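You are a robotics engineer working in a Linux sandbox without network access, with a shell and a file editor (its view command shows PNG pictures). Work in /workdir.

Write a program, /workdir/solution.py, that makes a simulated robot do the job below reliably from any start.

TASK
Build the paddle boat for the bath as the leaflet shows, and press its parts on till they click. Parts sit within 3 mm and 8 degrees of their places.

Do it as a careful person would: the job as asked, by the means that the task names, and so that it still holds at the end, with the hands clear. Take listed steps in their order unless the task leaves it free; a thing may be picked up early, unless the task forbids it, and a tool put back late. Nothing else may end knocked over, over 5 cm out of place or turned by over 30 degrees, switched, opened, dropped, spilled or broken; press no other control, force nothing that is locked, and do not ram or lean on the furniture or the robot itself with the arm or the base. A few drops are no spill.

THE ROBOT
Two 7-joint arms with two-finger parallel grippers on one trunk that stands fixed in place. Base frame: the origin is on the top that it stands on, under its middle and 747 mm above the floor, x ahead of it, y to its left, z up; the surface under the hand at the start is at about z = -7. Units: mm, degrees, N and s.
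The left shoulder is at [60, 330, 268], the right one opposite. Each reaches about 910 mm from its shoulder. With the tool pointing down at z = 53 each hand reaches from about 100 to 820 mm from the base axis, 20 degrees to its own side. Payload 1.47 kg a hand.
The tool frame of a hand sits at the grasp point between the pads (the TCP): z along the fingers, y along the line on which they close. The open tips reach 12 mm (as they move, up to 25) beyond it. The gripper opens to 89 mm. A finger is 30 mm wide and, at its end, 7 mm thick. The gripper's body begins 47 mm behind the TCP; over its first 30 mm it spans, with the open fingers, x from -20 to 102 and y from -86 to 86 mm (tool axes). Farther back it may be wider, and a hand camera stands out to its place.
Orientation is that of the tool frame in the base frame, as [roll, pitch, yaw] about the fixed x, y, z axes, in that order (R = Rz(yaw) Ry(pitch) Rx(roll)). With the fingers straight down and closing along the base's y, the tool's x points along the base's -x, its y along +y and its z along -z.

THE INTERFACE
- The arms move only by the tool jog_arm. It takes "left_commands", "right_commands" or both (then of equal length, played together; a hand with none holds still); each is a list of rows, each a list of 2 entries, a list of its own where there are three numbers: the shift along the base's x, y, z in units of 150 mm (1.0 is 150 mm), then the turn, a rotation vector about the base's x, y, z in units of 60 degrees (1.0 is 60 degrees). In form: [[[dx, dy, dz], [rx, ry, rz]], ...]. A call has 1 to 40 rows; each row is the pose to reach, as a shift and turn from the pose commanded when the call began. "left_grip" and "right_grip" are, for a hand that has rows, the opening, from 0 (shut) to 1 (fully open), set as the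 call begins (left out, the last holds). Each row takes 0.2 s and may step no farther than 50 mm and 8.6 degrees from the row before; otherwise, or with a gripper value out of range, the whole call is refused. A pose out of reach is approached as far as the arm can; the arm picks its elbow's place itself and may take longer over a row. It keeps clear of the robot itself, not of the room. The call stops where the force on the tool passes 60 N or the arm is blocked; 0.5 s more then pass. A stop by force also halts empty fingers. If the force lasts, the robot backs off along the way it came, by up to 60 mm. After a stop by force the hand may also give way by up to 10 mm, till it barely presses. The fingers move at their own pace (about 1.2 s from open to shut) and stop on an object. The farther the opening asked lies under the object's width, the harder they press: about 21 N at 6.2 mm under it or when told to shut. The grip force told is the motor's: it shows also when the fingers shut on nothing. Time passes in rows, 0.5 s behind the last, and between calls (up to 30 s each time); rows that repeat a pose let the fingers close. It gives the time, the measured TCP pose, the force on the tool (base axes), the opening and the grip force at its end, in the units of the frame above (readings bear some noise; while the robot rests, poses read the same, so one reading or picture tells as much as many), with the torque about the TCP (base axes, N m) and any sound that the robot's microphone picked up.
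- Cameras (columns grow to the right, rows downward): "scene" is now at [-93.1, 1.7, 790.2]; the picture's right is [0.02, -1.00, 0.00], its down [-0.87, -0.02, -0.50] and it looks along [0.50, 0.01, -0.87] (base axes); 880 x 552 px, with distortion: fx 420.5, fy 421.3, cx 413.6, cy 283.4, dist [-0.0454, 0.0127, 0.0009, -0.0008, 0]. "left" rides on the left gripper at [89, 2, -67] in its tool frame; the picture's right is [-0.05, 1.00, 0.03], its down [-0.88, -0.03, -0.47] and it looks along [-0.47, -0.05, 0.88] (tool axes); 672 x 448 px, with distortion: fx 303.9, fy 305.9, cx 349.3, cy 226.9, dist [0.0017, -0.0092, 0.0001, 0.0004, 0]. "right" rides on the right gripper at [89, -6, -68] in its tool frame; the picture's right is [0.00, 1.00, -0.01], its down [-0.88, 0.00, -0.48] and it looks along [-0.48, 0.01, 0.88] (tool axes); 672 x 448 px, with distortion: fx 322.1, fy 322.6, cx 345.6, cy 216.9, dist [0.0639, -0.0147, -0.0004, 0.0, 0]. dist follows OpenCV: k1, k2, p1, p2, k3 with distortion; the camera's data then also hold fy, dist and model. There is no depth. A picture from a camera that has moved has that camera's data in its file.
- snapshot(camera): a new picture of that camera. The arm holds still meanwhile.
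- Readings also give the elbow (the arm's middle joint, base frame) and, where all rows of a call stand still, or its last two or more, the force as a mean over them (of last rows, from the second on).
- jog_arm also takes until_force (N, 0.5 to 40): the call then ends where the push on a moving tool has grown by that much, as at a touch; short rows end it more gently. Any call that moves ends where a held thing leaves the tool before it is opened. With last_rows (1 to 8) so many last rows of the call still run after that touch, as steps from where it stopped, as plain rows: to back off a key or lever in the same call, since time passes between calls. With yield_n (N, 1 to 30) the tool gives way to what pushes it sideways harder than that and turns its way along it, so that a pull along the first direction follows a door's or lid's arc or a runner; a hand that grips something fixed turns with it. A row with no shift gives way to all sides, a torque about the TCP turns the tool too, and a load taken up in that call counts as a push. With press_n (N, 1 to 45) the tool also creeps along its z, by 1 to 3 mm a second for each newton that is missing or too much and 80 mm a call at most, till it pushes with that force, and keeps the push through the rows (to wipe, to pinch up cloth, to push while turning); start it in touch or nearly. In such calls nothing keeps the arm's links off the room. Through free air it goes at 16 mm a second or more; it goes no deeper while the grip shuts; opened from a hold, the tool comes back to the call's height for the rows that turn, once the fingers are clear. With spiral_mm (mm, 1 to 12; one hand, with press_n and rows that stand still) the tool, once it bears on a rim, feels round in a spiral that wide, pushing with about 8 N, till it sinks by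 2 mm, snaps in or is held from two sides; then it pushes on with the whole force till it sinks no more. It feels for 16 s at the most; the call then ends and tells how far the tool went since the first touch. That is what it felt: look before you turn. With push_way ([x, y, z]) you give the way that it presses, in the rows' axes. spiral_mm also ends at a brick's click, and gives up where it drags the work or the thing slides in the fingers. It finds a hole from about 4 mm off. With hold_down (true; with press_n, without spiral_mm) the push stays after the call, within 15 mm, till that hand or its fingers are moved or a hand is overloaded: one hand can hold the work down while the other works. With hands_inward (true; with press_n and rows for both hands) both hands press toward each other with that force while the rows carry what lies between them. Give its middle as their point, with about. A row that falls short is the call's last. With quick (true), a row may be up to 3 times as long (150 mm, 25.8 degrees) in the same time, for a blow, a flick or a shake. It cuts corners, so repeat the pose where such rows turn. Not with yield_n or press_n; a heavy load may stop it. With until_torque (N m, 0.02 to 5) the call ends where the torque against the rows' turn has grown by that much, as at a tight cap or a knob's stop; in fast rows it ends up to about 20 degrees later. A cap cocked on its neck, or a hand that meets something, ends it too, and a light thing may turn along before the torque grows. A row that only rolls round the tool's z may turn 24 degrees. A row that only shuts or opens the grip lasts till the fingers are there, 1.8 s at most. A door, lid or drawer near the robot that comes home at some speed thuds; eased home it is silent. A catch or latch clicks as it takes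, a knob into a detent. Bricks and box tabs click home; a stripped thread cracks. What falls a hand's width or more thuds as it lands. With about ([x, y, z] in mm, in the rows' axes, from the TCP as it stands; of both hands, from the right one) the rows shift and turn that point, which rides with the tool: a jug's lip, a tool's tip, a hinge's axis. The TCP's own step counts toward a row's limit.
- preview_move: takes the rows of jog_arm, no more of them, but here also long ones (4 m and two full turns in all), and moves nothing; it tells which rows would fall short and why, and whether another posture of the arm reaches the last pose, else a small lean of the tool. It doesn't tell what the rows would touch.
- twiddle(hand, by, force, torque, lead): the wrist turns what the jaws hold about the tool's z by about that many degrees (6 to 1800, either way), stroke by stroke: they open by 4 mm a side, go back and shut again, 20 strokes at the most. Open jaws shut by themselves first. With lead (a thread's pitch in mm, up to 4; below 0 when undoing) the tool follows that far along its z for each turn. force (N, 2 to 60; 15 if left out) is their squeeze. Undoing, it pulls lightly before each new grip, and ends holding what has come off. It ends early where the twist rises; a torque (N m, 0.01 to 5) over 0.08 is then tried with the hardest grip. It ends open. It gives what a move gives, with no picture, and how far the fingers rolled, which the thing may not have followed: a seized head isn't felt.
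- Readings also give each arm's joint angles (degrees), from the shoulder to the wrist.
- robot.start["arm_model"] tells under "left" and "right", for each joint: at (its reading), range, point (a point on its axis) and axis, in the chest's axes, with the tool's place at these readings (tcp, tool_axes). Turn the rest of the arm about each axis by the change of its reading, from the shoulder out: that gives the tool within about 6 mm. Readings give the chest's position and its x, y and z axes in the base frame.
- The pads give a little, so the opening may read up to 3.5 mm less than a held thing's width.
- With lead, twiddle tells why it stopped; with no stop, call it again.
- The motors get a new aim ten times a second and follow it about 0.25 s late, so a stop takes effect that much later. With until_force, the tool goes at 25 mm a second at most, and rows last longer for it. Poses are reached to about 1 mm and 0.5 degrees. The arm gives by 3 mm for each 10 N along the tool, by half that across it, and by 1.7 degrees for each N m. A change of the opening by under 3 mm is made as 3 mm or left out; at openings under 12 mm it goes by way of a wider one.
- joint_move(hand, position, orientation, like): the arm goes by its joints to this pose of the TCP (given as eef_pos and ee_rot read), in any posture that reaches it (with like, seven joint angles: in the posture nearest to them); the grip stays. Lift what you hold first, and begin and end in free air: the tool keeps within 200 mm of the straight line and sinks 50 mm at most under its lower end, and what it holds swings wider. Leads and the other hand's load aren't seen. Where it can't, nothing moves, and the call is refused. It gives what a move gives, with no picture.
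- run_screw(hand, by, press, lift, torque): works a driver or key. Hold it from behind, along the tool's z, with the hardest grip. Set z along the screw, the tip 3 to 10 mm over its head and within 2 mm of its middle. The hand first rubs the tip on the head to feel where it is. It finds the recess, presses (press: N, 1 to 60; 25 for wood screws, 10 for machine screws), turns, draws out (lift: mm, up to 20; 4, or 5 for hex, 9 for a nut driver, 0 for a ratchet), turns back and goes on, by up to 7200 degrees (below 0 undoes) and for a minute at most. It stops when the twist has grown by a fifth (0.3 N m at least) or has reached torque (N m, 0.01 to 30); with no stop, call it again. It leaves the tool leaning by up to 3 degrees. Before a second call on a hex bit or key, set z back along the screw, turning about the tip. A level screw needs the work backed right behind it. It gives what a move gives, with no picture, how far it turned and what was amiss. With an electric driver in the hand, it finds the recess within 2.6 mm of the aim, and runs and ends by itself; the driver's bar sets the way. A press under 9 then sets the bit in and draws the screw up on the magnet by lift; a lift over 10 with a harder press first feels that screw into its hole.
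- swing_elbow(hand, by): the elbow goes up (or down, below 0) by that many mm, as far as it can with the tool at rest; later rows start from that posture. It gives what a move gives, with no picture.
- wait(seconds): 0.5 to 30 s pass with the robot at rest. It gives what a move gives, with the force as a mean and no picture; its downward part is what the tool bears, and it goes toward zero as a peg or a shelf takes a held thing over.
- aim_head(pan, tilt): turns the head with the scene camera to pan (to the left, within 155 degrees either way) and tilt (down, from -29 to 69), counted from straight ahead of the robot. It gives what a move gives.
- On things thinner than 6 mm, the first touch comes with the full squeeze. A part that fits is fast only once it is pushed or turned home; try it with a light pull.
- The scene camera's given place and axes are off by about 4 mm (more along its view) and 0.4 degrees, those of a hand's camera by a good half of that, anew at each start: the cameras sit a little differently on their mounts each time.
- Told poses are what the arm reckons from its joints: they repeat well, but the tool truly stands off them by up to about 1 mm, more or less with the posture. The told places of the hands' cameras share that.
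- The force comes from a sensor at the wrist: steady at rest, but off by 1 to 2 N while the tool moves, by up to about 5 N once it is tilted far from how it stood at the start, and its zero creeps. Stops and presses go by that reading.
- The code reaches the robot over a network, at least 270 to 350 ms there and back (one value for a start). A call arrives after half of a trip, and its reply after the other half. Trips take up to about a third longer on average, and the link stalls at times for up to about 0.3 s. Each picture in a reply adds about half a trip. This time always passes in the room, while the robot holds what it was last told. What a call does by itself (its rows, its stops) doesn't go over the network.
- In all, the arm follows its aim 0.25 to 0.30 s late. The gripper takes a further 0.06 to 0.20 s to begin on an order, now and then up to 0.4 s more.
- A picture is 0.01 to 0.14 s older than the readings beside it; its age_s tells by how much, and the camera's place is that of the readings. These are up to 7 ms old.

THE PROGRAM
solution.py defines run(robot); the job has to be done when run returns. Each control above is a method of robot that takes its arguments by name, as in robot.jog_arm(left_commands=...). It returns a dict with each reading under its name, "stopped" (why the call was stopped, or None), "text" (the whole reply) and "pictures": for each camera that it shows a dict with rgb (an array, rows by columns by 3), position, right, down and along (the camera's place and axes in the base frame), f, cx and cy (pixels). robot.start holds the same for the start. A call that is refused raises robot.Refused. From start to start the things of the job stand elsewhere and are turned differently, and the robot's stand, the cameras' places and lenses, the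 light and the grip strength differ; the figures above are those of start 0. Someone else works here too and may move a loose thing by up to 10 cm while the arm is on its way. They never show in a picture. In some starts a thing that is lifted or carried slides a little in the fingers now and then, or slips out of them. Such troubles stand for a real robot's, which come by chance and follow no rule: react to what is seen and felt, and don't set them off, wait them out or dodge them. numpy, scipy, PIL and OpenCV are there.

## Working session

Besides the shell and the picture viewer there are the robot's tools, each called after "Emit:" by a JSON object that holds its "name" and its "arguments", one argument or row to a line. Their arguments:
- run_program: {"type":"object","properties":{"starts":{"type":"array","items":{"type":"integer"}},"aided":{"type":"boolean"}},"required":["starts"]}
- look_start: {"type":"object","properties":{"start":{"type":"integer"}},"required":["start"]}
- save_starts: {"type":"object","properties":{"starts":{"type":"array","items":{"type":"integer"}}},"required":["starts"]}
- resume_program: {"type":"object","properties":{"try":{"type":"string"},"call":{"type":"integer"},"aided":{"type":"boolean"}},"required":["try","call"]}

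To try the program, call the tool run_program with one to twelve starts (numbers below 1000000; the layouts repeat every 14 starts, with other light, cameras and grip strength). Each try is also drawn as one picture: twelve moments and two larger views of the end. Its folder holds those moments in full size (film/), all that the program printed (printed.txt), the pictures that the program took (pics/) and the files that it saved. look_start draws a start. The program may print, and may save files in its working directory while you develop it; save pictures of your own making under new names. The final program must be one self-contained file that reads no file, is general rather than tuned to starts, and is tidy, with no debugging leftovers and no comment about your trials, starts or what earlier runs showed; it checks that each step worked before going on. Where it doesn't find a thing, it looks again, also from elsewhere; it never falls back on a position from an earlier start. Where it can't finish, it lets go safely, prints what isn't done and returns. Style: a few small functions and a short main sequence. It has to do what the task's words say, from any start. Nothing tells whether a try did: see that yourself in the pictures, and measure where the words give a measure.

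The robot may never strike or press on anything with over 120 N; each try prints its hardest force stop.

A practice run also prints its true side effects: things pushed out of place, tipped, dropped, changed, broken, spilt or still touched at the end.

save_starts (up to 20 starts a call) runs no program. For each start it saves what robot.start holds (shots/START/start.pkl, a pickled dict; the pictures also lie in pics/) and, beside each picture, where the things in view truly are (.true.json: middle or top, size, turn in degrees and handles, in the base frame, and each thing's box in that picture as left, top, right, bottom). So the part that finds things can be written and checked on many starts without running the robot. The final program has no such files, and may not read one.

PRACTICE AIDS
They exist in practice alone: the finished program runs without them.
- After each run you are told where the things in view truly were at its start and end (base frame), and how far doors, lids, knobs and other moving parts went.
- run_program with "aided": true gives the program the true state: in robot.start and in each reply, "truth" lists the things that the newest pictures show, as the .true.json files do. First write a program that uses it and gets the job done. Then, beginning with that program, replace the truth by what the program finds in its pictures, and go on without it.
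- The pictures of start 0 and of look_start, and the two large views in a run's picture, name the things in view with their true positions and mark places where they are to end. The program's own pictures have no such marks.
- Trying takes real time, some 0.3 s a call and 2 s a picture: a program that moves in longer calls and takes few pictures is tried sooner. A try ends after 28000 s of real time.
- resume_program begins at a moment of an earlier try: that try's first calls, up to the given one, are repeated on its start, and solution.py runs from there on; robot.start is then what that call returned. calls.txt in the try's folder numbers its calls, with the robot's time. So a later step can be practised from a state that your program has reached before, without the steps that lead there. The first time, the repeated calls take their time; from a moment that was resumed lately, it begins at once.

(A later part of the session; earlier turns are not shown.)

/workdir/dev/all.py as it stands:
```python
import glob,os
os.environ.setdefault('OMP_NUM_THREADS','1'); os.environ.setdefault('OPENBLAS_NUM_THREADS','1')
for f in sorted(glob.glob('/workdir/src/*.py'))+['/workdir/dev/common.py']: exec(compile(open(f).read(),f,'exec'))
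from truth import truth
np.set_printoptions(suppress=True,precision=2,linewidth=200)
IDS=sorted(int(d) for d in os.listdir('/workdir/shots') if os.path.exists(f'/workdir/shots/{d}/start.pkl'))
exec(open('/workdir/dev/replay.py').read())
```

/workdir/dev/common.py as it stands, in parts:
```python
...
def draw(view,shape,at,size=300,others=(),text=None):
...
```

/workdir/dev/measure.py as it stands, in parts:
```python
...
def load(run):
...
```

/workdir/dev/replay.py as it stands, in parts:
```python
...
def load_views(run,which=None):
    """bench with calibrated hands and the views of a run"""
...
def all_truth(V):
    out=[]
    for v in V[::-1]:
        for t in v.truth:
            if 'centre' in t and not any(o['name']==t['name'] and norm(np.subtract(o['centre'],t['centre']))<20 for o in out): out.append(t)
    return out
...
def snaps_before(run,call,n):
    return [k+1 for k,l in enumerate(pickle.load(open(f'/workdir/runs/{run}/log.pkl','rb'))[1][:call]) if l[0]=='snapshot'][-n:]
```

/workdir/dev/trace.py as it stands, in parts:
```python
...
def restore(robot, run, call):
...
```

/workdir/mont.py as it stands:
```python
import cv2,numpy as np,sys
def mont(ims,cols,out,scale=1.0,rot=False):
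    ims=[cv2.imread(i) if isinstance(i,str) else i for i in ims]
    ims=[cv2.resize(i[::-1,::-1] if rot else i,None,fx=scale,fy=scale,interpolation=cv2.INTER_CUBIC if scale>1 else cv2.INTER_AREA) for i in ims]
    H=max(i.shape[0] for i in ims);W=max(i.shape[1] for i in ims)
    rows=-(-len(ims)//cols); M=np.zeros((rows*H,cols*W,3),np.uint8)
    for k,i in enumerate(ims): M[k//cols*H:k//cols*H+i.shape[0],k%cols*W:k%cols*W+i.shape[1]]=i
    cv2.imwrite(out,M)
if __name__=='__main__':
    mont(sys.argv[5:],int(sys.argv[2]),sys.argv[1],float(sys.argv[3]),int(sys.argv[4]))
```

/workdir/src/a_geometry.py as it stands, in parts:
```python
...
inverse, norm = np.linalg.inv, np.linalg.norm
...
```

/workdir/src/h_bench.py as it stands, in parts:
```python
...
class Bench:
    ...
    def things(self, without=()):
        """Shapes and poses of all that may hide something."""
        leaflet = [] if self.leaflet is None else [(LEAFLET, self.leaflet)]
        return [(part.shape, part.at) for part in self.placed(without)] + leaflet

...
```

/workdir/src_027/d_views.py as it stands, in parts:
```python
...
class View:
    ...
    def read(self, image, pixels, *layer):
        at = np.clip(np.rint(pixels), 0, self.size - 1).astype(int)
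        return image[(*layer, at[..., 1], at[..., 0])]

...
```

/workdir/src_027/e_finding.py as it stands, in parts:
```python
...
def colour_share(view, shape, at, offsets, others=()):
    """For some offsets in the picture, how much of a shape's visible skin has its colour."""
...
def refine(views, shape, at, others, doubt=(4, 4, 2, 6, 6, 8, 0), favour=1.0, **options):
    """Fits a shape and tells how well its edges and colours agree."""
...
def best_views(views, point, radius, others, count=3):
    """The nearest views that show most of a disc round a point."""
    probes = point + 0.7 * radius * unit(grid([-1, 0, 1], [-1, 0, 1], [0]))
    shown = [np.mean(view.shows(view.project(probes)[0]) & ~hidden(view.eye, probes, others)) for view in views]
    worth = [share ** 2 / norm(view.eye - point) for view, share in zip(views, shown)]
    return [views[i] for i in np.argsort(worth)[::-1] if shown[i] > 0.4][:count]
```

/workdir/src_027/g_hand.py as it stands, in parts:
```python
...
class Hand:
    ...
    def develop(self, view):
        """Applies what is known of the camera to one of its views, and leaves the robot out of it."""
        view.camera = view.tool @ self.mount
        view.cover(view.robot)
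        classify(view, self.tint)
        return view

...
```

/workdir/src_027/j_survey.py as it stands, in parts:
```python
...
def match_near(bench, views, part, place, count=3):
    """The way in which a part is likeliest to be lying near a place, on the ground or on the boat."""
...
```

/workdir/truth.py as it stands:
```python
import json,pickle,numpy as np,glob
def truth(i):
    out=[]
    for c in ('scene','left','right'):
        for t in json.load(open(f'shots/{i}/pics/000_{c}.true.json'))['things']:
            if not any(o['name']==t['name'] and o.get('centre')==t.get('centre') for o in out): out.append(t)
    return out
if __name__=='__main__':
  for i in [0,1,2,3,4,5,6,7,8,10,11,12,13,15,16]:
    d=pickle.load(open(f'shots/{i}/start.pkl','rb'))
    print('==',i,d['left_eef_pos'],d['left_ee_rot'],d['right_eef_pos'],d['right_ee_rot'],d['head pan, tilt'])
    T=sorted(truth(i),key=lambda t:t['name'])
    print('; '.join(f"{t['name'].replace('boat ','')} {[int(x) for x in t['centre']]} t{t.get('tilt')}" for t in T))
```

Emit:
{"name": "run_program", "arguments": {
  "starts": [0,1,32,21],
  "aided": true
}}

```text
start 0: the program ran to its end; ended at 309 s after 147 calls; force stops 0; side effects: none; picture: runs/028_start0/film.png
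truly, at the start (base frame, mm): boat hull middle [538.0, 41.0, 24.0], turned 6.0 degrees; ballast block middle [341.0, 202.0, 16.0], turned -59.0 degrees; paddle wheel middle [956.0, 172.0, 23.0], turned 23.0 degrees; life ring middle [348.0, 84.0, 6.0], turned 77.0 degrees; boat cabin middle [440.0, -142.0, 14.0], turned -138.0 degrees; axle clip middle [682.0, 171.0, 8.0], turned 159.0 degrees; axle clip middle [727.0, -9.0, 8.0], turned 28.0 degrees; deck vent middle [857.0, 8.0, 10.0], turned -135.0 degrees; deck vent middle [694.0, 100.0, 11.0], turned 111.0 degrees; wheelhouse middle [87.0, 63.0, 10.0], turned -175.0 degrees; smokestack middle [184.0, 64.0, 12.0], turned -68.0 degrees; wheelhouse roof middle [304.0, -184.0, 1.0], turned -11.0 degrees; smokestack crown middle [288.0, 107.0, 8.0], turned -180.0 degrees; duck captain middle [699.0, 227.0, 12.0], turned -111.0 degrees; boat mast middle [761.0, 237.0, 8.0], turned -167.0 degrees; boat flag middle [614.0, 135.0, 8.0], turned -110.0 degrees
truly, at the end (base frame, mm): boat hull middle [511.0, 34.0, 24.0], turned 120.0 degrees; ballast block middle [341.0, 202.0, 16.0], turned -59.0 degrees; paddle wheel middle [956.0, 172.0, 23.0], turned 23.0 degrees; life ring middle [348.0, 84.0, 6.0], turned 77.0 degrees; boat cabin middle [440.0, -142.0, 14.0], turned -138.0 degrees; axle clip middle [727.0, -9.0, 8.0], turned 28.0 degrees; deck vent middle [857.0, 8.0, 10.0], turned -135.0 degrees; wheelhouse middle [87.0, 63.0, 10.0], turned -175.0 degrees; smokestack middle [184.0, 64.0, 12.0], turned -68.0 degrees; wheelhouse roof middle [304.0, -184.0, 1.0], turned -11.0 degrees; smokestack crown middle [288.0, 107.0, 8.0], turned -180.0 degrees; boat flag middle [328.0, -46.0, 12.0], turned -120.0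 degrees; bath boat board middle [518.0, 102.0, -4.0], turned 10.0 degrees; tap repair board middle [105.0, 18.0, -204.0], turned -80.0 degrees; boat leaflet middle [482.0, 377.0, 116.0], turned 10.0 degrees
wall 438 cpu 103 MB 513

start 1: the program ran to its end; ended at 431 s after 207 calls; force stops 0; side effects: none; picture: runs/028_start1/film.png
truly, at the start (base frame, mm): boat hull middle [283.0, 321.0, 31.0], turned -153.0 degrees; ballast block middle [239.0, 519.0, 16.0], turned -85.0 degrees; paddle wheel middle [506.0, 96.0, 35.0], turned 64.0 degrees; life ring middle [476.0, 353.0, 12.0], turned 19.0 degrees; boat cabin middle [499.0, 465.0, 27.0], turned -165.0 degrees; axle clip middle [396.0, 168.0, 14.0], turned -100.0 degrees; axle clip middle [353.0, 55.0, 14.0], turned -97.0 degrees; deck vent middle [357.0, 141.0, 17.0], turned 47.0 degrees; deck vent middle [202.0, 100.0, 14.0], turned -162.0 degrees; wheelhouse middle [597.0, 613.0, 20.0], turned 166.0 degrees; smokestack middle [373.0, 608.0, 19.0], turned -139.0 degrees; wheelhouse roof middle [259.0, 593.0, 7.0], turned -14.0 degrees; smokestack crown middle [341.0, 462.0, 14.0], turned -66.0 degrees; duck captain middle [430.0, 27.0, 19.0], turned -94.0 degrees; boat mast middle [528.0, 182.0, 15.0], turned -149.0 degrees; boat flag middle [440.0, -55.0, 14.0], turned 104.0 degrees
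truly, at the end (base frame, mm): boat hull middle [328.0, 106.0, 31.0], turned -104.0 degrees; ballast block middle [239.0, 519.0, 16.0], turned -85.0 degrees; paddle wheel middle [506.0, 96.0, 35.0], turned 64.0 degrees; life ring middle [476.0, 353.0, 12.0], turned 19.0 degrees; boat cabin middle [499.0, 465.0, 27.0], turned -165.0 degrees; axle clip middle [487.0, 585.0, 14.0], turned -150.0 degrees; axle clip middle [540.0, 280.0, 14.0], turned 60.0 degrees; deck vent middle [416.0, 538.0, 24.0], turned 30.0 degrees; deck vent middle [202.0, 100.0, 14.0], turned -162.0 degrees; smokestack middle [373.0, 608.0, 19.0], turned -139.0 degrees; wheelhouse roof middle [259.0, 593.0, 7.0], turned -14.0 degrees; smokestack crown middle [341.0, 462.0, 14.0], turned -66.0 degrees; duck captain middle [430.0, 27.0, 19.0], turned -94.0 degrees; boat mast middle [528.0, 182.0, 15.0], turned -149.0 degrees; boat flag middle [377.0, 362.0, 19.0], turned -150.0 degrees; bath boat board middle [421.0, 290.0, 3.0], turned -102.0 degrees
wall 556 cpu 129 MB 503

start 32: the program crashed; ended at 515 s after 250 calls; force stops 0; side effects: none; picture: runs/028_start32/film.png
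truly, at the start (base frame, mm): boat hull middle [468.0, 46.0, 23.0], turned 16.0 degrees; ballast block middle [328.0, -59.0, 15.0], turned 34.0 degrees; paddle wheel middle [670.0, 40.0, 28.0], turned -15.0 degrees; life ring middle [117.0, 160.0, 5.0], turned 43.0 degrees; boat cabin middle [220.0, 93.0, 20.0], turned 77.0 degrees; axle clip middle [680.0, 250.0, 7.0], turned -140.0 degrees; axle clip middle [525.0, 252.0, 7.0], turned -133.0 degrees; deck vent middle [407.0, 128.0, 10.0], turned -36.0 degrees; deck vent middle [623.0, 251.0, 10.0], turned 16.0 degrees; wheelhouse middle [70.0, -131.0, 9.0], turned -160.0 degrees; smokestack middle [158.0, 12.0, 11.0], turned -172.0 degrees; wheelhouse roof middle [336.0, 192.0, 6.0], turned 1.0 degrees; smokestack crown middle [329.0, 102.0, 7.0], turned 31.0 degrees; duck captain middle [722.0, 248.0, 11.0], turned -7.0 degrees; boat mast middle [610.0, 160.0, 8.0], turned -120.0 degrees; boat flag middle [379.0, 262.0, 7.0], turned 4.0 degrees
truly, at the end (base frame, mm): boat hull middle [418.0, 50.0, 29.0], turned 75.0 degrees; ballast block middle [332.0, -59.0, 15.0], turned 33.0 degrees; paddle wheel middle [670.0, 40.0, 28.0], turned -15.0 degrees; life ring middle [117.0, 160.0, 5.0], turned 43.0 degrees; boat cabin middle [220.0, 93.0, 20.0], turned 77.0 degrees; axle clip middle [680.0, 250.0, 7.0], turned -140.0 degrees; axle clip middle [525.0, 252.0, 7.0], turned -133.0 degrees; deck vent middle [225.0, -65.0, 17.0], turned -23.0 degrees; deck vent middle [623.0, 251.0, 10.0], turned 16.0 degrees; wheelhouse middle [70.0, -131.0, 9.0], turned -160.0 degrees; smokestack middle [158.0, 12.0, 11.0], turned -172.0 degrees; wheelhouse roof middle [336.0, 192.0, 6.0], turned 1.0 degrees; smokestack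 crown middle [329.0, 102.0, 7.0], turned 31.0 degrees; duck captain middle [722.0, 248.0, 11.0], turned -7.0 degrees; boat mast middle [610.0, 160.0, 8.0], turned -120.0 degrees; boat flag middle [379.0, 262.0, 7.0], turned 4.0 degrees
112 the hull is not where it was
139 the hull is not where it was
166 the hull is not where it was
195 the hull is not where it was
224 the hull is not where it was
250 the hull is not where it was
250 the hull is not where it was
wall 738 cpu 247 MB 522
Traceback (most recent call last):
  File "solution.py", line 2038, in go
    body(robot)
    ~~~~^^^^^^^
  File "solution.py", line 2061, in body
    for step in (survey, place_hull, feel_level): persist(b, step)
                                                  ~~~~~~~^^^^^^^^^
  File "solution.py", line 1887, in persist
    raise Failed(reason)
<run_path>.Failed: the hull is not where it was

start 21: the program ran to its end; ended at 415 s after 197 calls; force stops 0; side effects: none; picture: runs/028_start21/film.png
truly, at the start (base frame, mm): boat hull middle [251.0, 374.0, 25.0], turned -92.0 degrees; ballast block middle [391.0, 516.0, 18.0], turned 41.0 degrees; paddle wheel middle [328.0, 183.0, 29.0], turned 16.0 degrees; life ring middle [351.0, 450.0, 9.0], turned -46.0 degrees; boat cabin middle [196.0, 612.0, 22.0], turned -85.0 degrees; axle clip middle [176.0, 124.0, 8.0], turned 149.0 degrees; axle clip middle [190.0, 281.0, 10.0], turned 69.0 degrees; deck vent middle [173.0, 66.0, 9.0], turned 124.0 degrees; deck vent middle [377.0, 237.0, 13.0], turned 170.0 degrees; wheelhouse middle [474.0, 682.0, 18.0], turned 57.0 degrees; smokestack middle [301.0, 747.0, 8.0], turned 152.0 degrees; wheelhouse roof middle [195.0, 791.0, 3.0], turned -54.0 degrees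; smokestack crown middle [125.0, 478.0, 3.0], turned 106.0 degrees; duck captain middle [391.0, 377.0, 14.0], turned 151.0 degrees; boat mast middle [186.0, 213.0, 11.0], turned 99.0 degrees; boat flag middle [428.0, 257.0, 10.0], turned 105.0 degrees
truly, at the end (base frame, mm): boat hull middle [311.0, 147.0, 25.0], turned 90.0 degrees; ballast block middle [391.0, 516.0, 18.0], turned 41.0 degrees; paddle wheel middle [483.0, 92.0, 29.0], turned 0.0 degrees; life ring middle [351.0, 450.0, 9.0], turned -46.0 degrees; axle clip middle [176.0, 124.0, 8.0], turned 149.0 degrees; axle clip middle [190.0, 281.0, 10.0], turned 69.0 degrees; deck vent middle [173.0, 66.0, 9.0], turned 124.0 degrees; wheelhouse middle [474.0, 682.0, 18.0], turned 57.0 degrees; duck captain middle [391.0, 377.0, 14.0], turned 151.0 degrees; boat mast middle [186.0, 213.0, 11.0], turned 99.0 degrees; boat flag middle [450.0, 179.0, 14.0], turned 120.0 degrees; boat leaflet middle [612.0, 385.0, 125.0], turned -89.0 degrees; bath boat board middle [341.0, 378.0, -1.0], turned -89.0 degrees; teal pajama top middle [338.0, -201.0, 18.0], its own corners (two of the hem, then the upper outer ends) [[362.0, -250.0, -1.0], [332.0, -197.0, -2.0], [399.0, -167.0, -3.0], [224.0, -248.0, -2.0]], the middle of its top edge [302.0, -156.0, -2.0], 22% lying open; folded pajama top middle [606.0, -229.0, 27.0], turned 2.0 degrees; folded pajama top middle [604.0, -222.0, 6.0], turned 1.0 degrees
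wall 707 cpu 291 MB 499
```

```bash
cd /workdir; for s in 0 1 21; do echo == $s; sed -n '/CHECKPOINT flag/,$p' runs/028_start$s/trace.txt | cut -c1-220; done; echo == 32; cat runs/028_start32/trace.txt | cut -c1-200
```

```text
== 0
97 CHECKPOINT flag
101 FLAG [614.  135.2   9.2] 91.08352975142873 [-0.6 10.  -0.2]
101 TAKE flag right cost 0 (4,1) lean 4/90 w 25.2 [614.  135.2   9.2] L91 -> [334.7 -65.5 215. ] L0 t 225.4
106    grip_part flag 0.80 [-0.1  0.5  0. ] [0. 0. 0.] err [-0.   0.7  1.2] lean 91/90
107   H right {'opening': np.float64(41.22672943230971)} [605.9 113.4 105. ] [-0.1 -0.2  0.1] 41.5 [ 0.1 -1.   0.5] 88.8 None
108   H right {'step': 5, 'until_force': 6} [605.9 114.3  29.9] [-0.1 -0.1  0.3] 41.5 [ 0.1 -0.8  0.5] 88.8 None
109   H right {'step': 5, 'until_force': 6} [605.9 114.3  30.2] [0.1 0.  0.3] 41.5 [ 0.2 -0.9  0.5] 88.8 None
110   H right {'opening': 0} [605.9 114.3  30.2] [0.  0.1 0.3] 25.2 [ 0.2 -1.   0.5] 88.8 None
111   H right {} [605.9 114.3  30.2] [-0.1 -0.1  0.4] 25.2 [ 0.2 -0.8  0.6] 88.8 None
112   H right {} [605.6 113.3 104.2] [-0.1  0.   0. ] 25.2 [ 0.3 -1.   0.6] 88.8 None
115    follow_held flag 0.73 [-1.3  0.   0.8] [-0.  -0.   1.1] err [-0.4 -0.2 -0.6] lean 1/1
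118   H left {'opening': np.float64(20.0)} [348.2 -41.2 319.3] [ 0.1 -0.3  0.3] 19.9 [-2.3  2.2 -1.1] 25.2 None
121   H left {'step': 5, 'until_force': 6} [347.6 -41.8 243.2] [-0.1 -0.3  0.6] 19.9 [-2.3  2.2 -1. ] 25.2 None
122   H left {'opening': 0} [347.7 -41.7 243. ] [ 0.4 -0.4  0.5] 2.4 [-2.4  2.2 -1. ] 25.2 None
125   H right {'opening': np.float64(41.22672943230971)} [349.3 -84.6 227.4] [-2.2  2.4 -1. ] 41.5 [ 0.5 -0.5  0.4] 1.9 None
128   H right {} [ 414.2 -122.6  227.8] [-2.3  2.2 -0.8] 41.5 [ 0.5 -0.4  0.4] 1.9 None
131   H right {'opening': 88.8} [ 413.7 -122.3  227.6] [-2.5  2.1 -1. ] 88.8 [ 0.4 -0.4  0.4] 1.9 None
137   H left {'step': 5, 'until_force': 6} [334.8 -34.2  29.6] [ 0.  -0.2  0.4] 1.9 [-0.1 -0.3  0.5] 88.8 None
138   H left {'step': 5, 'until_force': 6} [335.  -33.1  28.7] [ 0.1 -0.3  1.4] 1.9 [-0.2 -0.2  0.7] 88.8 None
139   H left {'opening': np.float64(20.0)} [335.  -33.2  28.6] [ 0.  -0.4  0.7] 19.9 [-0.1 -0.1  0.5] 88.8 None
140   H left {} [335.  -33.2  28.7] [ 0.1 -0.4  0.6] 19.9 [-0.1 -0.2  0.5] 88.8 None
141   H left {} [335.1 -32.9 103.9] [-0.2 -0.4  0.2] 19.9 [-0.1 -0.3  0.5] 88.8 None
142   H left {'opening': 88.8} [335.1 -32.8 103.5] [-0.1 -0.5  0.3] 88.3 [-0.1 -0.3  0.6] 88.8 None
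147    settle flag 0.74 [ 0.8  1.9 -1.9] [ 0.4  0.3 -0.2] err [-0.3  0.6 -1.2] lean 0/0
147 FLAG [327.7 -45.4  12.6] 8.537736462515939e-07 [ 0.  0. 10.]
== 1
161 CHECKPOINT flag
165 FLAG [439.8 -55.2  14.7] 90.31662979073506 [ 0.3 10.  -0.1]
165 TAKE flag right cost 0 (1,3) lean 2/90 w 25.4 [439.8 -55.2  14.7] L90 -> [373.8 341.4 221.7] L0 t 358.0
167    grip_part flag 0.77 [ 0.1 -0.   0. ] [0. 0. 0.] err [-0.  -0.2  0.7] lean 90/90
168   H right {'opening': np.float64(41.4256173281193)} [434.6 -34.5 112.2] [-0.1 -0.2  0.4] 42.1 [-0.3  0.8  2. ] 88.9 None
169   H right {'step': 5, 'until_force': 6} [435.1 -34.4  36.7] [ 0.  -0.1  0.3] 42.1 [-0.3  0.8  2. ] 88.9 None
170   H right {'step': 5, 'until_force': 6} [435.1 -34.6  37.3] [-0.1  0.1  0.3] 42.1 [-0.3  0.8  2. ] 88.9 None
171   H right {'opening': 0} [435.  -34.5  37.3] [-0.2  0.2  0.3] 25.2 [-0.4  0.8  2. ] 88.9 None
172   H right {} [435.  -34.5  37.3] [-0.2  0.2  0.4] 25.2 [-0.4  0.9  2. ] 88.9 None
173   H right {} [435.1 -34.5 113.4] [0.  0.  0.2] 25.2 [-0.5  0.8  2. ] 88.9 None
176    follow_held flag 0.74 [-0.6 -0.1  1.4] [-0.   0.  -0.5] err [-1.3  0.7 -0.9] lean 1/0
178   H left {'opening': np.float64(20.0)} [397.8 355.  325.9] [-0.1  0.5  0.8] 19.5 [ 0.3  0.2 -0.4] 25.2 None
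181   H left {'step': 5, 'until_force': 6} [396.6 355.9 251.7] [-0.2  0.3  1.1] 19.5 [ 0.2  0.1 -0.3] 25.2 None
182   H left {'opening': 0} [396.5 355.7 251.5] [-0.4 -0.5  1.3] 2.3 [ 0.4  1.  -0.6] 25.2 None
185   H right {'opening': np.float64(41.4256173281193)} [376.1 317.6 234.3] [ 0.2  0.2 -0.2] 42.1 [-0.4  0.6  1. ] 2.1 None
188   H right {} [413.6 252.8 235.3] [-0.5  0.6 -0.2] 42.1 [-0.5  0.5  0.9] 2.1 None
191   H right {'opening': 88.8} [413.8 252.8 234.8] [-0.2  0.2 -0.3] 88.9 [-0.5  0.6  1.1] 2.1 None
197   H left {'step': 5, 'until_force': 6} [389.3 369.1  36.1] [-0.3  0.3  1.1] 2.1 [-0.2  0.1 -0.1] 88.9 None
198   H left {'step': 5, 'until_force': 6} [389.5 369.3  34.8] [-0.1  0.6  1.1] 2.1 [-0.2  0.1 -0.2] 88.9 None
199   H left {'opening': np.float64(20.0)} [389.5 369.3  34.9] [-0.1  0.5  1.1] 20.0 [-0.3  0.1  0. ] 88.9 None
200   H left {} [389.5 369.3  34.9] [-0.2  0.7  1. ] 20.0 [-0.2  0.2 -0.1] 88.9 None
201   H left {} [389.2 369.2 110.4] [-0.6  0.4  1.1] 20.0 [0.  0.1 0. ] 88.9 None
202   H left {'opening': 88.8} [389.6 369.  110.6] [-0.5  0.3  1. ] 88.9 [-0.1  0.2  0. ] 88.9 None
207 FLAG [376.7 361.9  19.4] 1.9090959104164224e-06 [ 0.  0. 10.]
== 21
146 CHECKPOINT flag
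150    settle flag 0.73 [-0.2 -0.2 -3.1] [-2.8 -4.2  0. ] err [-0.6  0.4  0.5] lean 93/90
150 FLAG [427.4 257.4  12.3] 93.19363850792146 [-0.7 10.  -0.6]
150 TAKE flag left cost 0 (13,3) lean 5/90 w 23.2 [427.4 257.4  12.3] L93 -> [430.4 180.3 218.4] L0 t 327.4
154    grip_part flag 0.75 [0.8 0.3 0. ] [ 0.  0. -0.] err [0.3 0.7 2.3] lean 93/90
155   H left {'opening': np.float64(39.19543067088654)} [422.4 279.6 108.8] [-0.7  0.2 -0.3] 39.1 [ 0.8 -0.6  0.4] 88.8 None
156   H left {'step': 5, 'until_force': 6} [423.3 279.3  33.5] [-0.4  0.9 -0.4] 39.1 [ 0.7 -0.5  0.5] 88.8 None
157   H left {'step': 5, 'until_force': 6} [423.7 279.8  32.2] [-0.6  0.7 -0.6] 39.1 [ 0.7 -0.5  0.4] 88.8 None
158   H left {'opening': 0} [423.6 279.4  32.5] [-0.4  0.7 -0.2] 23.7 [ 0.8 -0.6  0.5] 88.8 None
159   H left {} [424.1 280.2  33.5] [-0.9  0.2  0.1] 23.7 [ 0.9 -0.5  0.4] 88.8 None
160   H left {} [423.6 279.9 109. ] [-0.4  0.6 -0.4] 23.7 [ 0.8 -0.6  0.5] 88.8 None
163    follow_held flag 0.69 [ 0.4 -0.   0.2] [-0.  -0.  -0.2] err [-0.7 -1.2  1. ] lean 0/3
166   H right {'opening': np.float64(20.0)} [444.5 156.  322.7] [0.6 0.  0.6] 20.0 [-0.9  1.2  0.1] 23.7 None
169   H right {'step': 5, 'until_force': 6} [444.5 157.1 247.4] [0.2 0.1 0.8] 20.0 [-0.8  1.3  0. ] 23.7 None
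170   H right {'opening': 0} [444.9 157.4 246.9] [ 2.1 -0.7  0.9] 2.8 [-2.9  1.5  0.5] 23.7 None
173   H left {'opening': np.float64(39.19543067088654)} [406.3 178.2 229.3] [-0.6  1.  -0.5] 39.6 [ 0.3 -0.1  0.9] 2.1 None
176   H left {} [341.2 140.5 229.8] [-1.1  0.9 -0.6] 39.6 [ 0.4 -0.1  0.9] 2.1 None
179   H left {'opening': 88.8} [340.9 140.8 230.3] [-0.9  0.7 -0.4] 88.8 [ 0.5 -0.1  1. ] 2.1 None
188   H right {'step': 5, 'until_force': 6} [457.4 165.   32.4] [ 0.6 -0.1  2.3] 2.1 [-1.   0.5 -0.2] 88.8 None
189   H right {'step': 5, 'until_force': 6} [457.3 165.1  32.3] [-0.4  0.7  3.4] 2.1 [-1.   0.7 -0.1] 88.8 None
190   H right {'opening': np.float64(20.0)} [457.9 164.6  31.3] [0.3 0.3 0.9] 20.0 [-1.1  0.7 -0.2] 88.8 None
191   H right {} [457.9 164.6  31.3] [0.3 0.1 0.9] 20.0 [-1.2  0.4 -0.3] 88.8 None
192   H right {} [457.  163.9 107.1] [0.6 0.2 0.6] 20.0 [-1.4  0.5 -0.2] 88.8 None
193   H right {'opening': 88.8} [457.1 164.  106.8] [0.6 0.2 0.6] 88.8 [-1.2  0.3 -0.2] 88.8 None
197    settle wheel 0.66 [-0.2  0.3 -1.5] [ 0.8 -0.  -0.1] err [ 0.1  0.1 -0.7] lean 0/0
197    settle flag 0.77 [-0.2 -0.  -1.8] [-0.5  0.1 -0.1] err [-0.5 -0.1 -0.8] lean 0/0
197 FLAG [449.5 178.9  15. ] 0.0 [ 0.  0. 10.]
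== 32
67    fit_boat 0.54 [54, 54] [-1.  -1.  -1.8] [ 0.   0.  -0.3] err [-0.1  0.2 -0.5] lean 0/0
67    fit_boat 0.57 [57, 57] [ 0.1 -0.   0.6] [ 0.   0.  -0.1] err [0.  0.2 0. ] lean 0/0
67    settle ballast 0.53 [1.2 1.3 0.1] [ 1.8 -1.5 -0.2] err [-25.1 345.9  -8.2] lean 9/0
67    settle ballast 0.30 [-0.3  1.  -0.1] [-1.8  1.  -3.9] err [-24.7 342.8  -6.4] lean 22/0
67    settle ballast 0.51 [ 3.2  0.6 -0.7] [-7.9 -3.6  0.1] err [-18.7 347.   -6. ] lean 10/0
67    settle ballast 0.50 [3.1 0.1 0.4] [ 6.7  0.9 -0.1] err [-18.7 346.8  -4.8] lean 10/0
67    settle ballast 0.47 [-0.4 -1.2  0.3] [6.2 3.5 1. ] err [-25.7 346.9  -4.7] lean 3/0
67    settle ballast 0.47 [4.3 0.2 1.6] [ 6.8 -1.   1.7] err [-25.4 345.1  -4.6] lean 22/0
67    settle ballast 0.39 [ 3.8  6.3 -0.2] [ 1.9 -0.5  2.1] err [-24.6 348.2  -6.8] lean 26/0
67    settle ballast 0.48 [-1.9 -1.6  1.3] [0.  0.  0.9] err [-26.2 346.8  -6.6] lean 0/0
67    settle cabin 0.69 [0.9 1.5 0.9] [ 0.5 -0.4 -0. ] err [ 0.2 -0.3  0.2] lean 1/0
67    settle clip 0.74 [-0.8 -1.3  1.3] [-2.7 -1.   1.2] err [ 0.2 -0.4 -2.6] lean 6/0
67    settle clip 0.74 [-1.4 -1.1 -0.8] [ 0.3  0.1 -0.4] err [ 0.6  0.4 -0.2] lean 4/0
67    settle wheelhouse 0.58 [0.9 2.7 2.1] [ 0.9  0.9 -0.7] err [-1.1 -0.5 -1.6] lean 4/0
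67    settle ring 0.90 [1.3 0.9 1. ] [ 0.2 -0.2 -0.5] err [ 0.3 -0.5  0.3] lean 1/0
67    settle flag 0.72 [-0.5 -0.3  2.9] [ 0.1 -0.7  0.3] err [-0.7  0.6 -0.1] lean 90/90
67 CHECKPOINT hull
71    settle crown 0.53 [ 0.1 -0.2 -0.1] [ 0.1 -0.3  0.6] err [-0.3  0.2 -0.2] lean 0/0
71    settle crown 0.53 [ 0.1  0.2 -2.9] [-15.2   1.3   0.3] err [-0.3  0.3 -0.1] lean 1/0
71    settle crown 0.53 [-0.1  0.1 -2.9] [ -8.7 -12.6   0.4] err [-0.3  0.3 -0.1] lean 1/0
71    settle crown 0.53 [-0.1 -0.  -3. ] [  6.6 -14.    0.4] err [-0.3  0.2 -0.2] lean 0/0
71    settle crown 0.53 [ 0.  -0.1 -2.9] [15.3 -1.4  0.9] err [-0.3  0.2 -0.1] lean 1/0
71    settle crown 0.53 [ 0.2 -0.  -2.9] [ 8.8 12.5  0.8] err [-0.2  0.3 -0.1] lean 1/0
71    settle crown 0.29 [-3.7 -1.2 -7.1] [-6.1 14.3 -2.6] err [-4.  -1.  -4.3] lean 1/0
71    settle crown 0.53 [-0.1 -0.  -0. ] [0.  0.  0.5] err [-0.3  0.2 -0.2] lean 0/0
71    settle roof 0.68 [-0.6  0.6 -3.3] [0.  0.  1.4] err [ 0.5  0.2 -3.7] lean 0/0
71 TAKE vent right cost 37 (6,2) lean 44/40 w 23.7 [407.5 128.4   9.8] L84 -> [225.3 -64.8  -0.9] L0 t 156.2
74    grip_part vent 0.76 [-0.6  0.   0. ] [ 0. -0.  0.] err [-0.1  0.5 -0.2] lean 84/83
83    follow_held vent 0.59 [ 0.1  0.  -0.3] [-0.  0. -0.] err [ 0.3 -0.6  0.3] lean 0/2
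84      jog r [ -0.6   0.7 -76.1] [-0.2 -0.3  0. ] -> [244.6 -73.2  34.7] F [0.5 0.3 1. ] 22.9  stopped in row 16 (right hand): the forc
89 TAKE hull right cost 5 (0,0) lean 0/0 w 28.3 [468.   46.2  23. ] L0 -> [417.9  49.9  -0.9] L0 t 194.8
91    grip_part hull 0.59 [-0.4 -0.   0. ] [0. 0. 0.] err [-0.4  0.2  0. ] lean 0/0
99    follow_held hull 0.45 [-0.7 -0.1 -0. ] [ 0.   0.  -0.1] err [-0.5 -1.   0.6] lean 0/0
100      jog r [ -0.3   0.9 -75.9] [ 0.3 -0.2  0. ] -> [391.3  57.8  51. ] F [-0.2 -0.4 -1.1] 27.9  stopped in row 16 (right hand): the forc
101      jog r [ 0.3 -0.1 -7.5] [ 0.6 -0.3  0. ] -> [392.1  58.5  50.7] F [-0.1 -0.1 -1.9] 27.9  stopped in row 2 (right hand): the force
112    fit_boat 0.33 [33, 33] [0. 0. 0.] [0. 0. 0.] err [-0.7 -1.4  0.7] lean 0/5
112 FAILED the hull is not where it was ['persist', 'place_hull', 'measure_hull']
116    fit_boat 0.23 [23, 23] [0. 0. 0.] [0. 0. 0.] err [-0.7 -1.5 -6. ] lean 0/5
116    fit_boat 0.62 [62, 62] [-1.5  0.9  5.9] [-1.5  4.9 -0.6] err [-0.2  0.  -0.2] lean 5/5
116 CHECKPOINT hull
116 TAKE hull right cost 9 (1,1) lean 8/10 w 28.3 [418.8  52.   28.8] L5 -> [417.9  49.9  -0.9] L0 t 246.9
118    grip_part hull 0.58 [-0.3 -0.   0. ] [0. 0. 0.] err [-0.5  0.  -0.2] lean 5/5
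126    follow_held hull 0.53 [-0.4 -0.   0.2] [-0.  -0.  -0.1] err [-0.6  0.2  0.5] lean 0/0
127      jog r [ -0.4  -0.6 -75.8] [0.1 0.  0. ] -> [390.6  53.3  52.7] F [ 0.5  0.4 -0.7] 27.9  stopped in row 16 (right hand): the forc
128      jog r [-0.3 -0.4 -8. ] [ 0.6 -0.   0. ] -> [390.7  53.8  52.5] F [ 0.4  0.1 -2.6] 27.9  stopped in row 2 (right hand): the force
139    fit_boat 0.34 [32, 34] [0. 0. 0.] [0. 0. 0.] err [-0.7  0.6  1.3] lean 0/5
139 FAILED the hull is not where it was ['persist', 'place_hull', 'measure_hull']
143    fit_boat 0.23 [23, 23] [0. 0. 0.] [0. 0. 0.] err [-0.7  0.4 -6. ] lean 0/5
143    fit_boat 0.62 [62, 62] [-1.9 -1.1  5.9] [-1.5  4.9 -0.3] err [-0.5 -0.1 -0.2] lean 5/5
143 CHECKPOINT hull
143 TAKE hull right cost 7 (0,0) lean 8/10 w 28.3 [418.5  49.9  28.8] L5 -> [417.9  49.9  -0.9] L0 t 299.2
145    grip_part hull 0.61 [-0.  -0.3  0. ] [0. 0. 0.] err [-0.5 -0.3 -0.2] lean 5/5
153    follow_held hull 0.51 [ 0.1 -0.2  0.2] [0. 0. 0.] err [-0.7  0.3  0.5] lean 0/0
154      jog r [ -0.3  -0.3 -75.8] [ 0.3 -0.3  0. ] -> [442.7  39.1  54.9] F [ 0.3  0.2 -0.9] 27.9  stopped in row 16 (right hand): the forc
155      jog r [ 0.9 -0.2 -6.4] [ 0.3 -0.1 -0.2] -> [443.8  38.8  55. ] F [ 0.2  0.2 -2.5] 27.9  stopped in row 2 (right hand): the force
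166    fit_boat 0.33 [32, 33] [0. 0. 0.] [0. 0. 0.] err [-0.9  0.6 -0.1] lean 0/5
166 FAILED the hull is not where it was ['persist', 'place_hull', 'measure_hull']
170    fit_boat 0.27 [27, 27] [0. 0. 0.] [0. 0. 0.] err [-0.9  0.5 -6. ] lean 0/5
170    fit_boat 0.62 [62, 62] [-0.9 -0.6  5.8] [-1.6  4.6 -0. ] err [ 0.1  0.5 -0.3] lean 5/5
170 CHECKPOINT hull
170 TAKE hull left cost 6 (0,0) lean 5/0 w 28.3 [419.1  49.5  28.7] L5 -> [417.9  49.9  -0.9] L0 t 355.5
175    grip_part hull 0.62 [-0.1 -0.6  0. ] [0. 0. 0.] err [ 0.  -0.1 -0.3] lean 5/5
183    follow_held hull 0.49 [ 0.7 -0.1  0.3] [ 0.  0. -0.] err [-0.7  0.3 -0.6] lean 0/0
184      jog l [ -0.4  -1.1 -75.3] [ 0.1 -0.  -0.1] -> [392.   56.   51.5] F [ 0.  -0.3 -2. ] 27.9  stopped in row 16 (left hand): the force
185      jog l [-0.9 -0.4 -7.2] [ 0.3 -0.2 -0. ] -> [391.7  55.8  51.7] F [ 0.1  0.  -1.9] 27.9  stopped in row 2 (left hand): the force 
195    fit_boat 0.39 [39, 39] [0. 0. 0.] [0. 0. 0.] err [-0.6  0.   0.9] lean 0/5
195 FAILED the hull is not where it was ['persist', 'place_hull', 'measure_hull']
199    fit_boat 0.37 [37, 37] [0. 0. 0.] [0. 0. 0.] err [-0.7  0.  -6. ] lean 0/5
199    fit_boat 0.64 [64, 64] [-1.6 -0.9  5. ] [-1.7  4.5 -0.3] err [-0.4 -0.2 -1.1] lean 5/5
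199 CHECKPOINT hull
199 TAKE hull right cost 5 (0,0) lean 13/10 w 28.3 [418.6  49.8  27.9] L5 -> [417.9  49.9  -0.9] L0 t 412.0
204    grip_part hull 0.48 [ 0.1 -0.2  0. ] [-0. -0.  0.] err [-0.2 -0.4 -1.1] lean 5/5
212    follow_held hull 0.40 [-0.9 -0.4 -0.6] [ 0. -0.  0.] err [-0.3 -0.2  0.2] lean 0/1
213      jog r [  0.2   0.6 -75.5] [-0.  -0.1  0.1] -> [445.6  46.7  50.9] F [-0.2 -0.8 -1.8] 27.9  stopped in row 16 (right hand): the forc
214      jog r [ 0.1 -0.4 -6.2] [ 0.6 -0.6 -0.1] -> [445.6  46.8  50.8] F [-0.1 -0.5 -2.4] 27.9  stopped in row 2 (right hand): the force
224    fit_boat 0.32 [31, 32] [0. 0. 0.] [0. 0. 0.] err [-1.4  0.3 -0.2] lean 0/5
224 FAILED the hull is not where it was ['persist', 'place_hull', 'measure_hull']
228    fit_boat 0.22 [22, 22] [0. 0. 0.] [0. 0. 0.] err [-1.5  0.3 -6. ] lean 0/5
228    fit_boat 0.64 [64, 64] [-0.9 -0.5  6.2] [-1.5  4.9 -0.4] err [-0.3  0.4  0.1] lean 5/5
228 CHECKPOINT hull
228 TAKE hull right cost 7 (0,0) lean 23/20 w 28.3 [418.7  50.4  29.1] L5 -> [417.9  49.9  -0.9] L0 t 471.8
230    grip_part hull 0.56 [-0.3 -0.5  0. ] [-0. -0.  0.] err [-0.6 -0.1  0.1] lean 5/5
238    follow_held hull 0.40 [-0.3 -0.1 -0.1] [ 0.   0.  -0.1] err [-0.   0.2  0.6] lean 0/1
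239      jog r [  0.    0.3 -74.8] [ 0.2 -0.2 -0.1] -> [445.2  49.4  52.4] F [-0.2  0.  -1. ] 27.9  stopped in row 15 (right hand): the forc
240      jog r [ 0.8 -0.7 -6.8] [ 0.2 -0.2 -0.2] -> [445.7  49.   52.5] F [-0.3 -0.4 -1.4] 27.9  stopped in row 2 (right hand): the force
250    fit_boat 0.32 [32, 32] [0. 0. 0.] [0. 0. 0.] err [-0.4 -0.   0.4] lean 0/5
250 FAILED the hull is not where it was ['persist', 'place_hull', 'measure_hull']
250 FAILED the hull is not where it was ['<module>', 'go', 'body', 'persist']
```

```bash
cd /workdir && cp -r src src_028 && cat dev/t71.py dev/t66.py dev/replay.py dev/common.py
```

```text
# candidate statistics of the survey
exec(open('dev/all.py').read())
names=sys.argv[1].split(',')
for run in sys.argv[2:]:
    S=pickle.load(open(f'runs/{run}/states.pkl','rb')); c0=min(S); t0=time.time()
    b,V=load_views(run,range(len(snaps_before(run,c0,99)))); restore(b,run,c0)
    for v in V: v.hand.develop(v)
    old={id(p):p.at for p in b.parts}; T=all_truth(V)
    for p in b.parts[1:]: p.at=None
    for part in sorted(b.parts[1:], key=lambda part: -np.prod(np.ptp(part.shape.corners, axis=0))):
        if part.name in names or names==['all']:
            places,clarity=blobs(V,part.shape,b.board[2,3]+14); chance=clarity*b.likelihood(places); out=[]
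            for k,i in enumerate(spread_out(places,-chance,20,15)):
                if chance[i]:
                    m=match_near(b,V,part,places[i])
                    if m.share>0.4:
                        true=any(norm(apply(m.at,part.shape.middle)-t['centre'])<10 for t in T if part.name in t['name'])
                        out.append(f"{'T' if true else 'f'}{k}:{chance[i]:.2f}/{m.share:.2f}"+('' if true or m.share<0.5 else str(m.at[:2,3].round())))
            print(run,part.name,' '.join(out),flush=True)
        part.at=old[id(part)]
# survey regression: find all parts again from the survey's views
exec(open('dev/all.py').read())
for run in sys.argv[1:]:
    S=pickle.load(open(f'runs/{run}/states.pkl','rb')); c0=min(S); t0=time.time()
    b,V=load_views(run,range(len(snaps_before(run,c0,99)))); restore(b,run,c0)
    for v in V: v.hand.develop(v)
    old={id(p):p.at for p in b.parts}
    for p in b.parts[1:]: p.at=None
    t1=time.time(); find_parts(b,V,0.5); t2=time.time()
    for p in b.loose(): settle(b,V,p)
    t3=time.time(); find_parts(b,V,0.47); T=all_truth(V); out=[]
    for p in b.parts[1:]:
        e,t=truth_error(p,T)
        if e is None: out.append(p.name+(' LOST' if p.at is None else ' no truth')+(' (before too)' if old[id(p)] is None else ''))
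        else:
            d=p.at[:3,2] if lean(p.at)>50 else p.at[:3,0]
            if norm(e)>2.8 or abs(lean(p.at)-t['tilt'])>7: out.append(f"{p.name} {e.round(1)} L{lean(p.at):.0f}/{t['tilt']}")
            o=[a for q in b.parts if q.name==p.name and (a:=old[id(q)]) is not None and norm(apply(a,p.shape.middle)-p.middle)<15]
            if o and o[0][:3,2]@p.at[:3,2]<0.9: out.append(p.name+' FLIPPED')
    print(run,f'{t2-t1:.0f}s {t3-t2:.0f}s {time.time()-t3:.0f}s',out,flush=True)
def load_log(run):
    d=f'/workdir/runs/{run}'; start,log=pickle.load(open(d+'/log.pkl','rb'))
    for c,p in start['pictures'].items(): p['rgb']=cv2.imread(f'{d}/pics/000_{c}.png')[...,::-1]
    files=sorted([f for f in glob.glob(d+'/pics/*.png') if not os.path.basename(f).startswith('000')],key=lambda f:int(os.path.basename(f).split('_')[0]))
    snaps=[l for l in log if l[0]=='snapshot']
    assert len(files)==len(snaps),(len(files),len(snaps))
    for f,l in zip(files,snaps): l[2]['file']=f
    return start,log
def with_rgb(reply):
    return {**reply,'pictures':{c:{**p,'rgb':cv2.imread(reply['file'])[...,::-1]} for c,p in reply['pictures'].items()}}
def load_views(run,which=None):
    """bench with calibrated hands and the views of a run"""
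    start,log=load_log(run); R=types.SimpleNamespace(start=start); b=Bench(R); V=[]; n=0
    for k,(name,a,reply) in enumerate(log):
        if isinstance(reply,str): continue
        if name=='snapshot':
            if which is None or n in which:
                R.snapshot=lambda camera:with_rgb(reply); v=b.hands[HANDS.index(a['camera'])].picture(); v.truth=reply.get('truth',[]); v.call=k+1; v.n=n; V.append(v)
            n+=1
        else: b.hands[0].readings.update(reply)
    return b,V
def all_truth(V):
    out=[]
    for v in V[::-1]:
        for t in v.truth:
            if 'centre' in t and not any(o['name']==t['name'] and norm(np.subtract(o['centre'],t['centre']))<20 for o in out): out.append(t)
    return out
class End(BaseException): pass
class Replay:
    class Refused(Exception): pass
    def __init__(s,run,stop=None): s.start,s.log=load_log(run); s.k=0; s.stop=stop or len(s.log)
    def __getattr__(s,name):
        def call(**k):
            if s.k>=s.stop: raise End()
            n,a,reply=s.log[s.k]; s.k+=1
            if n!=name or set(a)!=set(k): print('DIVERGED at',s.k,n,a,name,k); raise End()
            if isinstance(reply,str): raise s.Refused(reply)
            return with_rgb(reply) if n=='snapshot' else reply
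        return call
def restore(b,run,call=None):
    S=pickle.load(open(f'/workdir/runs/{run}/states.pkl','rb')); k=max([c for c in S if call is None or c<=call] or [min(S)])
    s,b.board,b.leaflet,parts,hands=S[k]; b.move_boat(parts[0][0]@np.diag([s/b.scale]*3+[1]))
    for p,(a,m) in zip(b.parts,parts): p.at,p.mounted=a,m
    for h,v in zip(b.hands,hands): h.told_mount,h.mount,h.tint=v
def view_at(run,call,cache={}):
    if run not in cache: cache[run]=load_log(run)
    start,log=cache[run]; R=types.SimpleNamespace(start=start); b=Bench(R); restore(b,run,call)
    for n,a,r in log[:call]:
        if n!='snapshot' and not isinstance(r,str): b.hands[0].readings.update(r)
    n,a,r=log[call-1]; R.snapshot=lambda camera:with_rgb(r); v=b.hands[HANDS.index(a['camera'])].picture(); v.truth=r.get('truth',[]); return b,v
def snaps_before(run,call,n):
    return [k+1 for k,l in enumerate(pickle.load(open(f'/workdir/runs/{run}/log.pkl','rb'))[1][:call]) if l[0]=='snapshot'][-n:]
import sys,glob,pickle,types,time
sys.path.insert(0,'/workdir')
from mont import mont
NAMES={'boat hull':'hull','ballast block':'ballast','paddle wheel':'wheel','life ring':'ring','boat cabin':'cabin','axle clip':'clip','deck vent':'vent','wheelhouse':'wheelhouse','smokestack':'stack','wheelhouse roof':'roof','smokestack crown':'crown','duck captain':'duck','boat mast':'mast','boat flag':'flag'}
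def draw(view,shape,at,size=300,others=(),text=None):
    pts,n,w=outline(view,shape,at,others); px=view.project(apply(at,pts))[0]
    if len(px)<3: return np.zeros((size,size,3),np.uint8)
    c=(px.min(0)+px.max(0))/2; r=(px.max(0)-px.min(0)).max()*0.6+4; k=size/2/r
    M=np.array([[k,0,size/2-k*c[0]],[0,k,size/2-k*c[1]]])
    im=cv2.warpAffine(view.rgb[...,::-1].copy(),M,(size,size),flags=cv2.INTER_CUBIC)
    for p in px*k+M[:,2]: cv2.circle(im,(int(round(p[0])),int(round(p[1]))),1 if size>250 else 0,(255,0,255),-1)
    if text: cv2.putText(im,text,(2,12),0,0.4,(0,0,0),3); cv2.putText(im,text,(2,12),0,0.4,(255,255,255),1)
    return im
def truth_error(part,T):
    ts=[t for t in T if NAMES.get(t['name'])==part.name]
    if not ts or part.at is None: return None,None
    mid=part.shape.middle.copy()
    if part.name=='duck': mid[0]=0
    c=apply(part.at,mid); t=min(ts,key=lambda t:norm(c-t['centre']))
    return c-t['centre'],t
def survey_offline(run):
    b,V=load_views(run); n=8 if run<'011' else 10
    learn_cameras(b,V[:n]); find_board(b,V[:n]); find_leaflet(b,V[:n])
    for v in V[n:]: v.hand.develop(v)
    measure_hull(b,V[n+8:n+11])
    return b,V[:n+11]
```

```bash
cd /workdir && cat > dev/t75.py <<'E'
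# show the true and the chosen ballast in the survey's views
exec(open('dev/all.py').read())
rows=[]
for run in sys.argv[1:]:
    S=pickle.load(open(f'runs/{run}/states.pkl','rb')); c0=min(S)
    b,V=load_views(run,range(len(snaps_before(run,c0,99)))); restore(b,run,c0)
    for v in V: v.hand.develop(v)
    T=all_truth(V); p=b.parts[1]; t=[t for t in T if 'ballast' in t['name']][0]
    chosen=p.middle; p.at=None
    for place in (np.array(t['centre'],float),chosen):
        m=match_near(b,V,p,place); near=best_views(V,place,p.shape.radius,b.things([p]),5)
        print(run,place.round(),m.share,m.proof,[round(refine([v],p.shape,m.at,b.things([p]),(.1,.1,0,0,0,0,0)).share,2) for v in near],[round(colour_share(v,p.shape,m.at,np.zeros((1,2)))[0],2) for v in near])
        rows.append(np.hstack([draw(v,p.shape,m.at,240,text=f'{v.n} {norm(v.eye-place):.0f}') for v in near]+[np.zeros((240,240,3),np.uint8)]*(5-len(near))))
cv2.imwrite('v/a.png',np.vstack(rows))
E
python3 dev/t75.py 028_start32 027_start46; python3 dev/t71.py ballast 028_start32 027_start46
```

```text
028_start32 [328. -59.  15.] 0.5728830109328816 15.489428437053446 [np.float64(0.51), np.float64(0.65), np.float64(0.57), np.float64(0.7), np.float64(0.42)] [np.float64(0.77), np.float64(0.95), np.float64(0.77), np.float64(0.81), np.float64(0.48)]
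028_start32 [303. 287.  12.] 0.4931322026244611 9.940934537419462 [np.float64(0.49), np.float64(0.31), np.float64(0.5), np.float64(0.0), np.float64(0.44)] [np.float64(0.51), np.float64(0.37), np.float64(0.57), np.float64(0.06), np.float64(0.43)]
027_start46 [328. -59.  15.] 0.6173782447380121 16.281678435724178 [np.float64(0.51), np.float64(0.82), np.float64(0.56), np.float64(0.25), np.float64(0.44)] [np.float64(0.77), np.float64(0.98), np.float64(0.94), np.float64(0.43), np.float64(0.79)]
027_start46 [ 62. 443.  11.] 0.5939387079129008 6.210135604049533 [np.float64(0.6)] [np.float64(0.99)]
028_start32 ballast T1:0.33/0.57
027_start46 ballast T0:0.35/0.62 f12:0.20/0.50 f14:0.19/0.59[ 50. 438.] f16:0.17/0.56[266. 280.]
```

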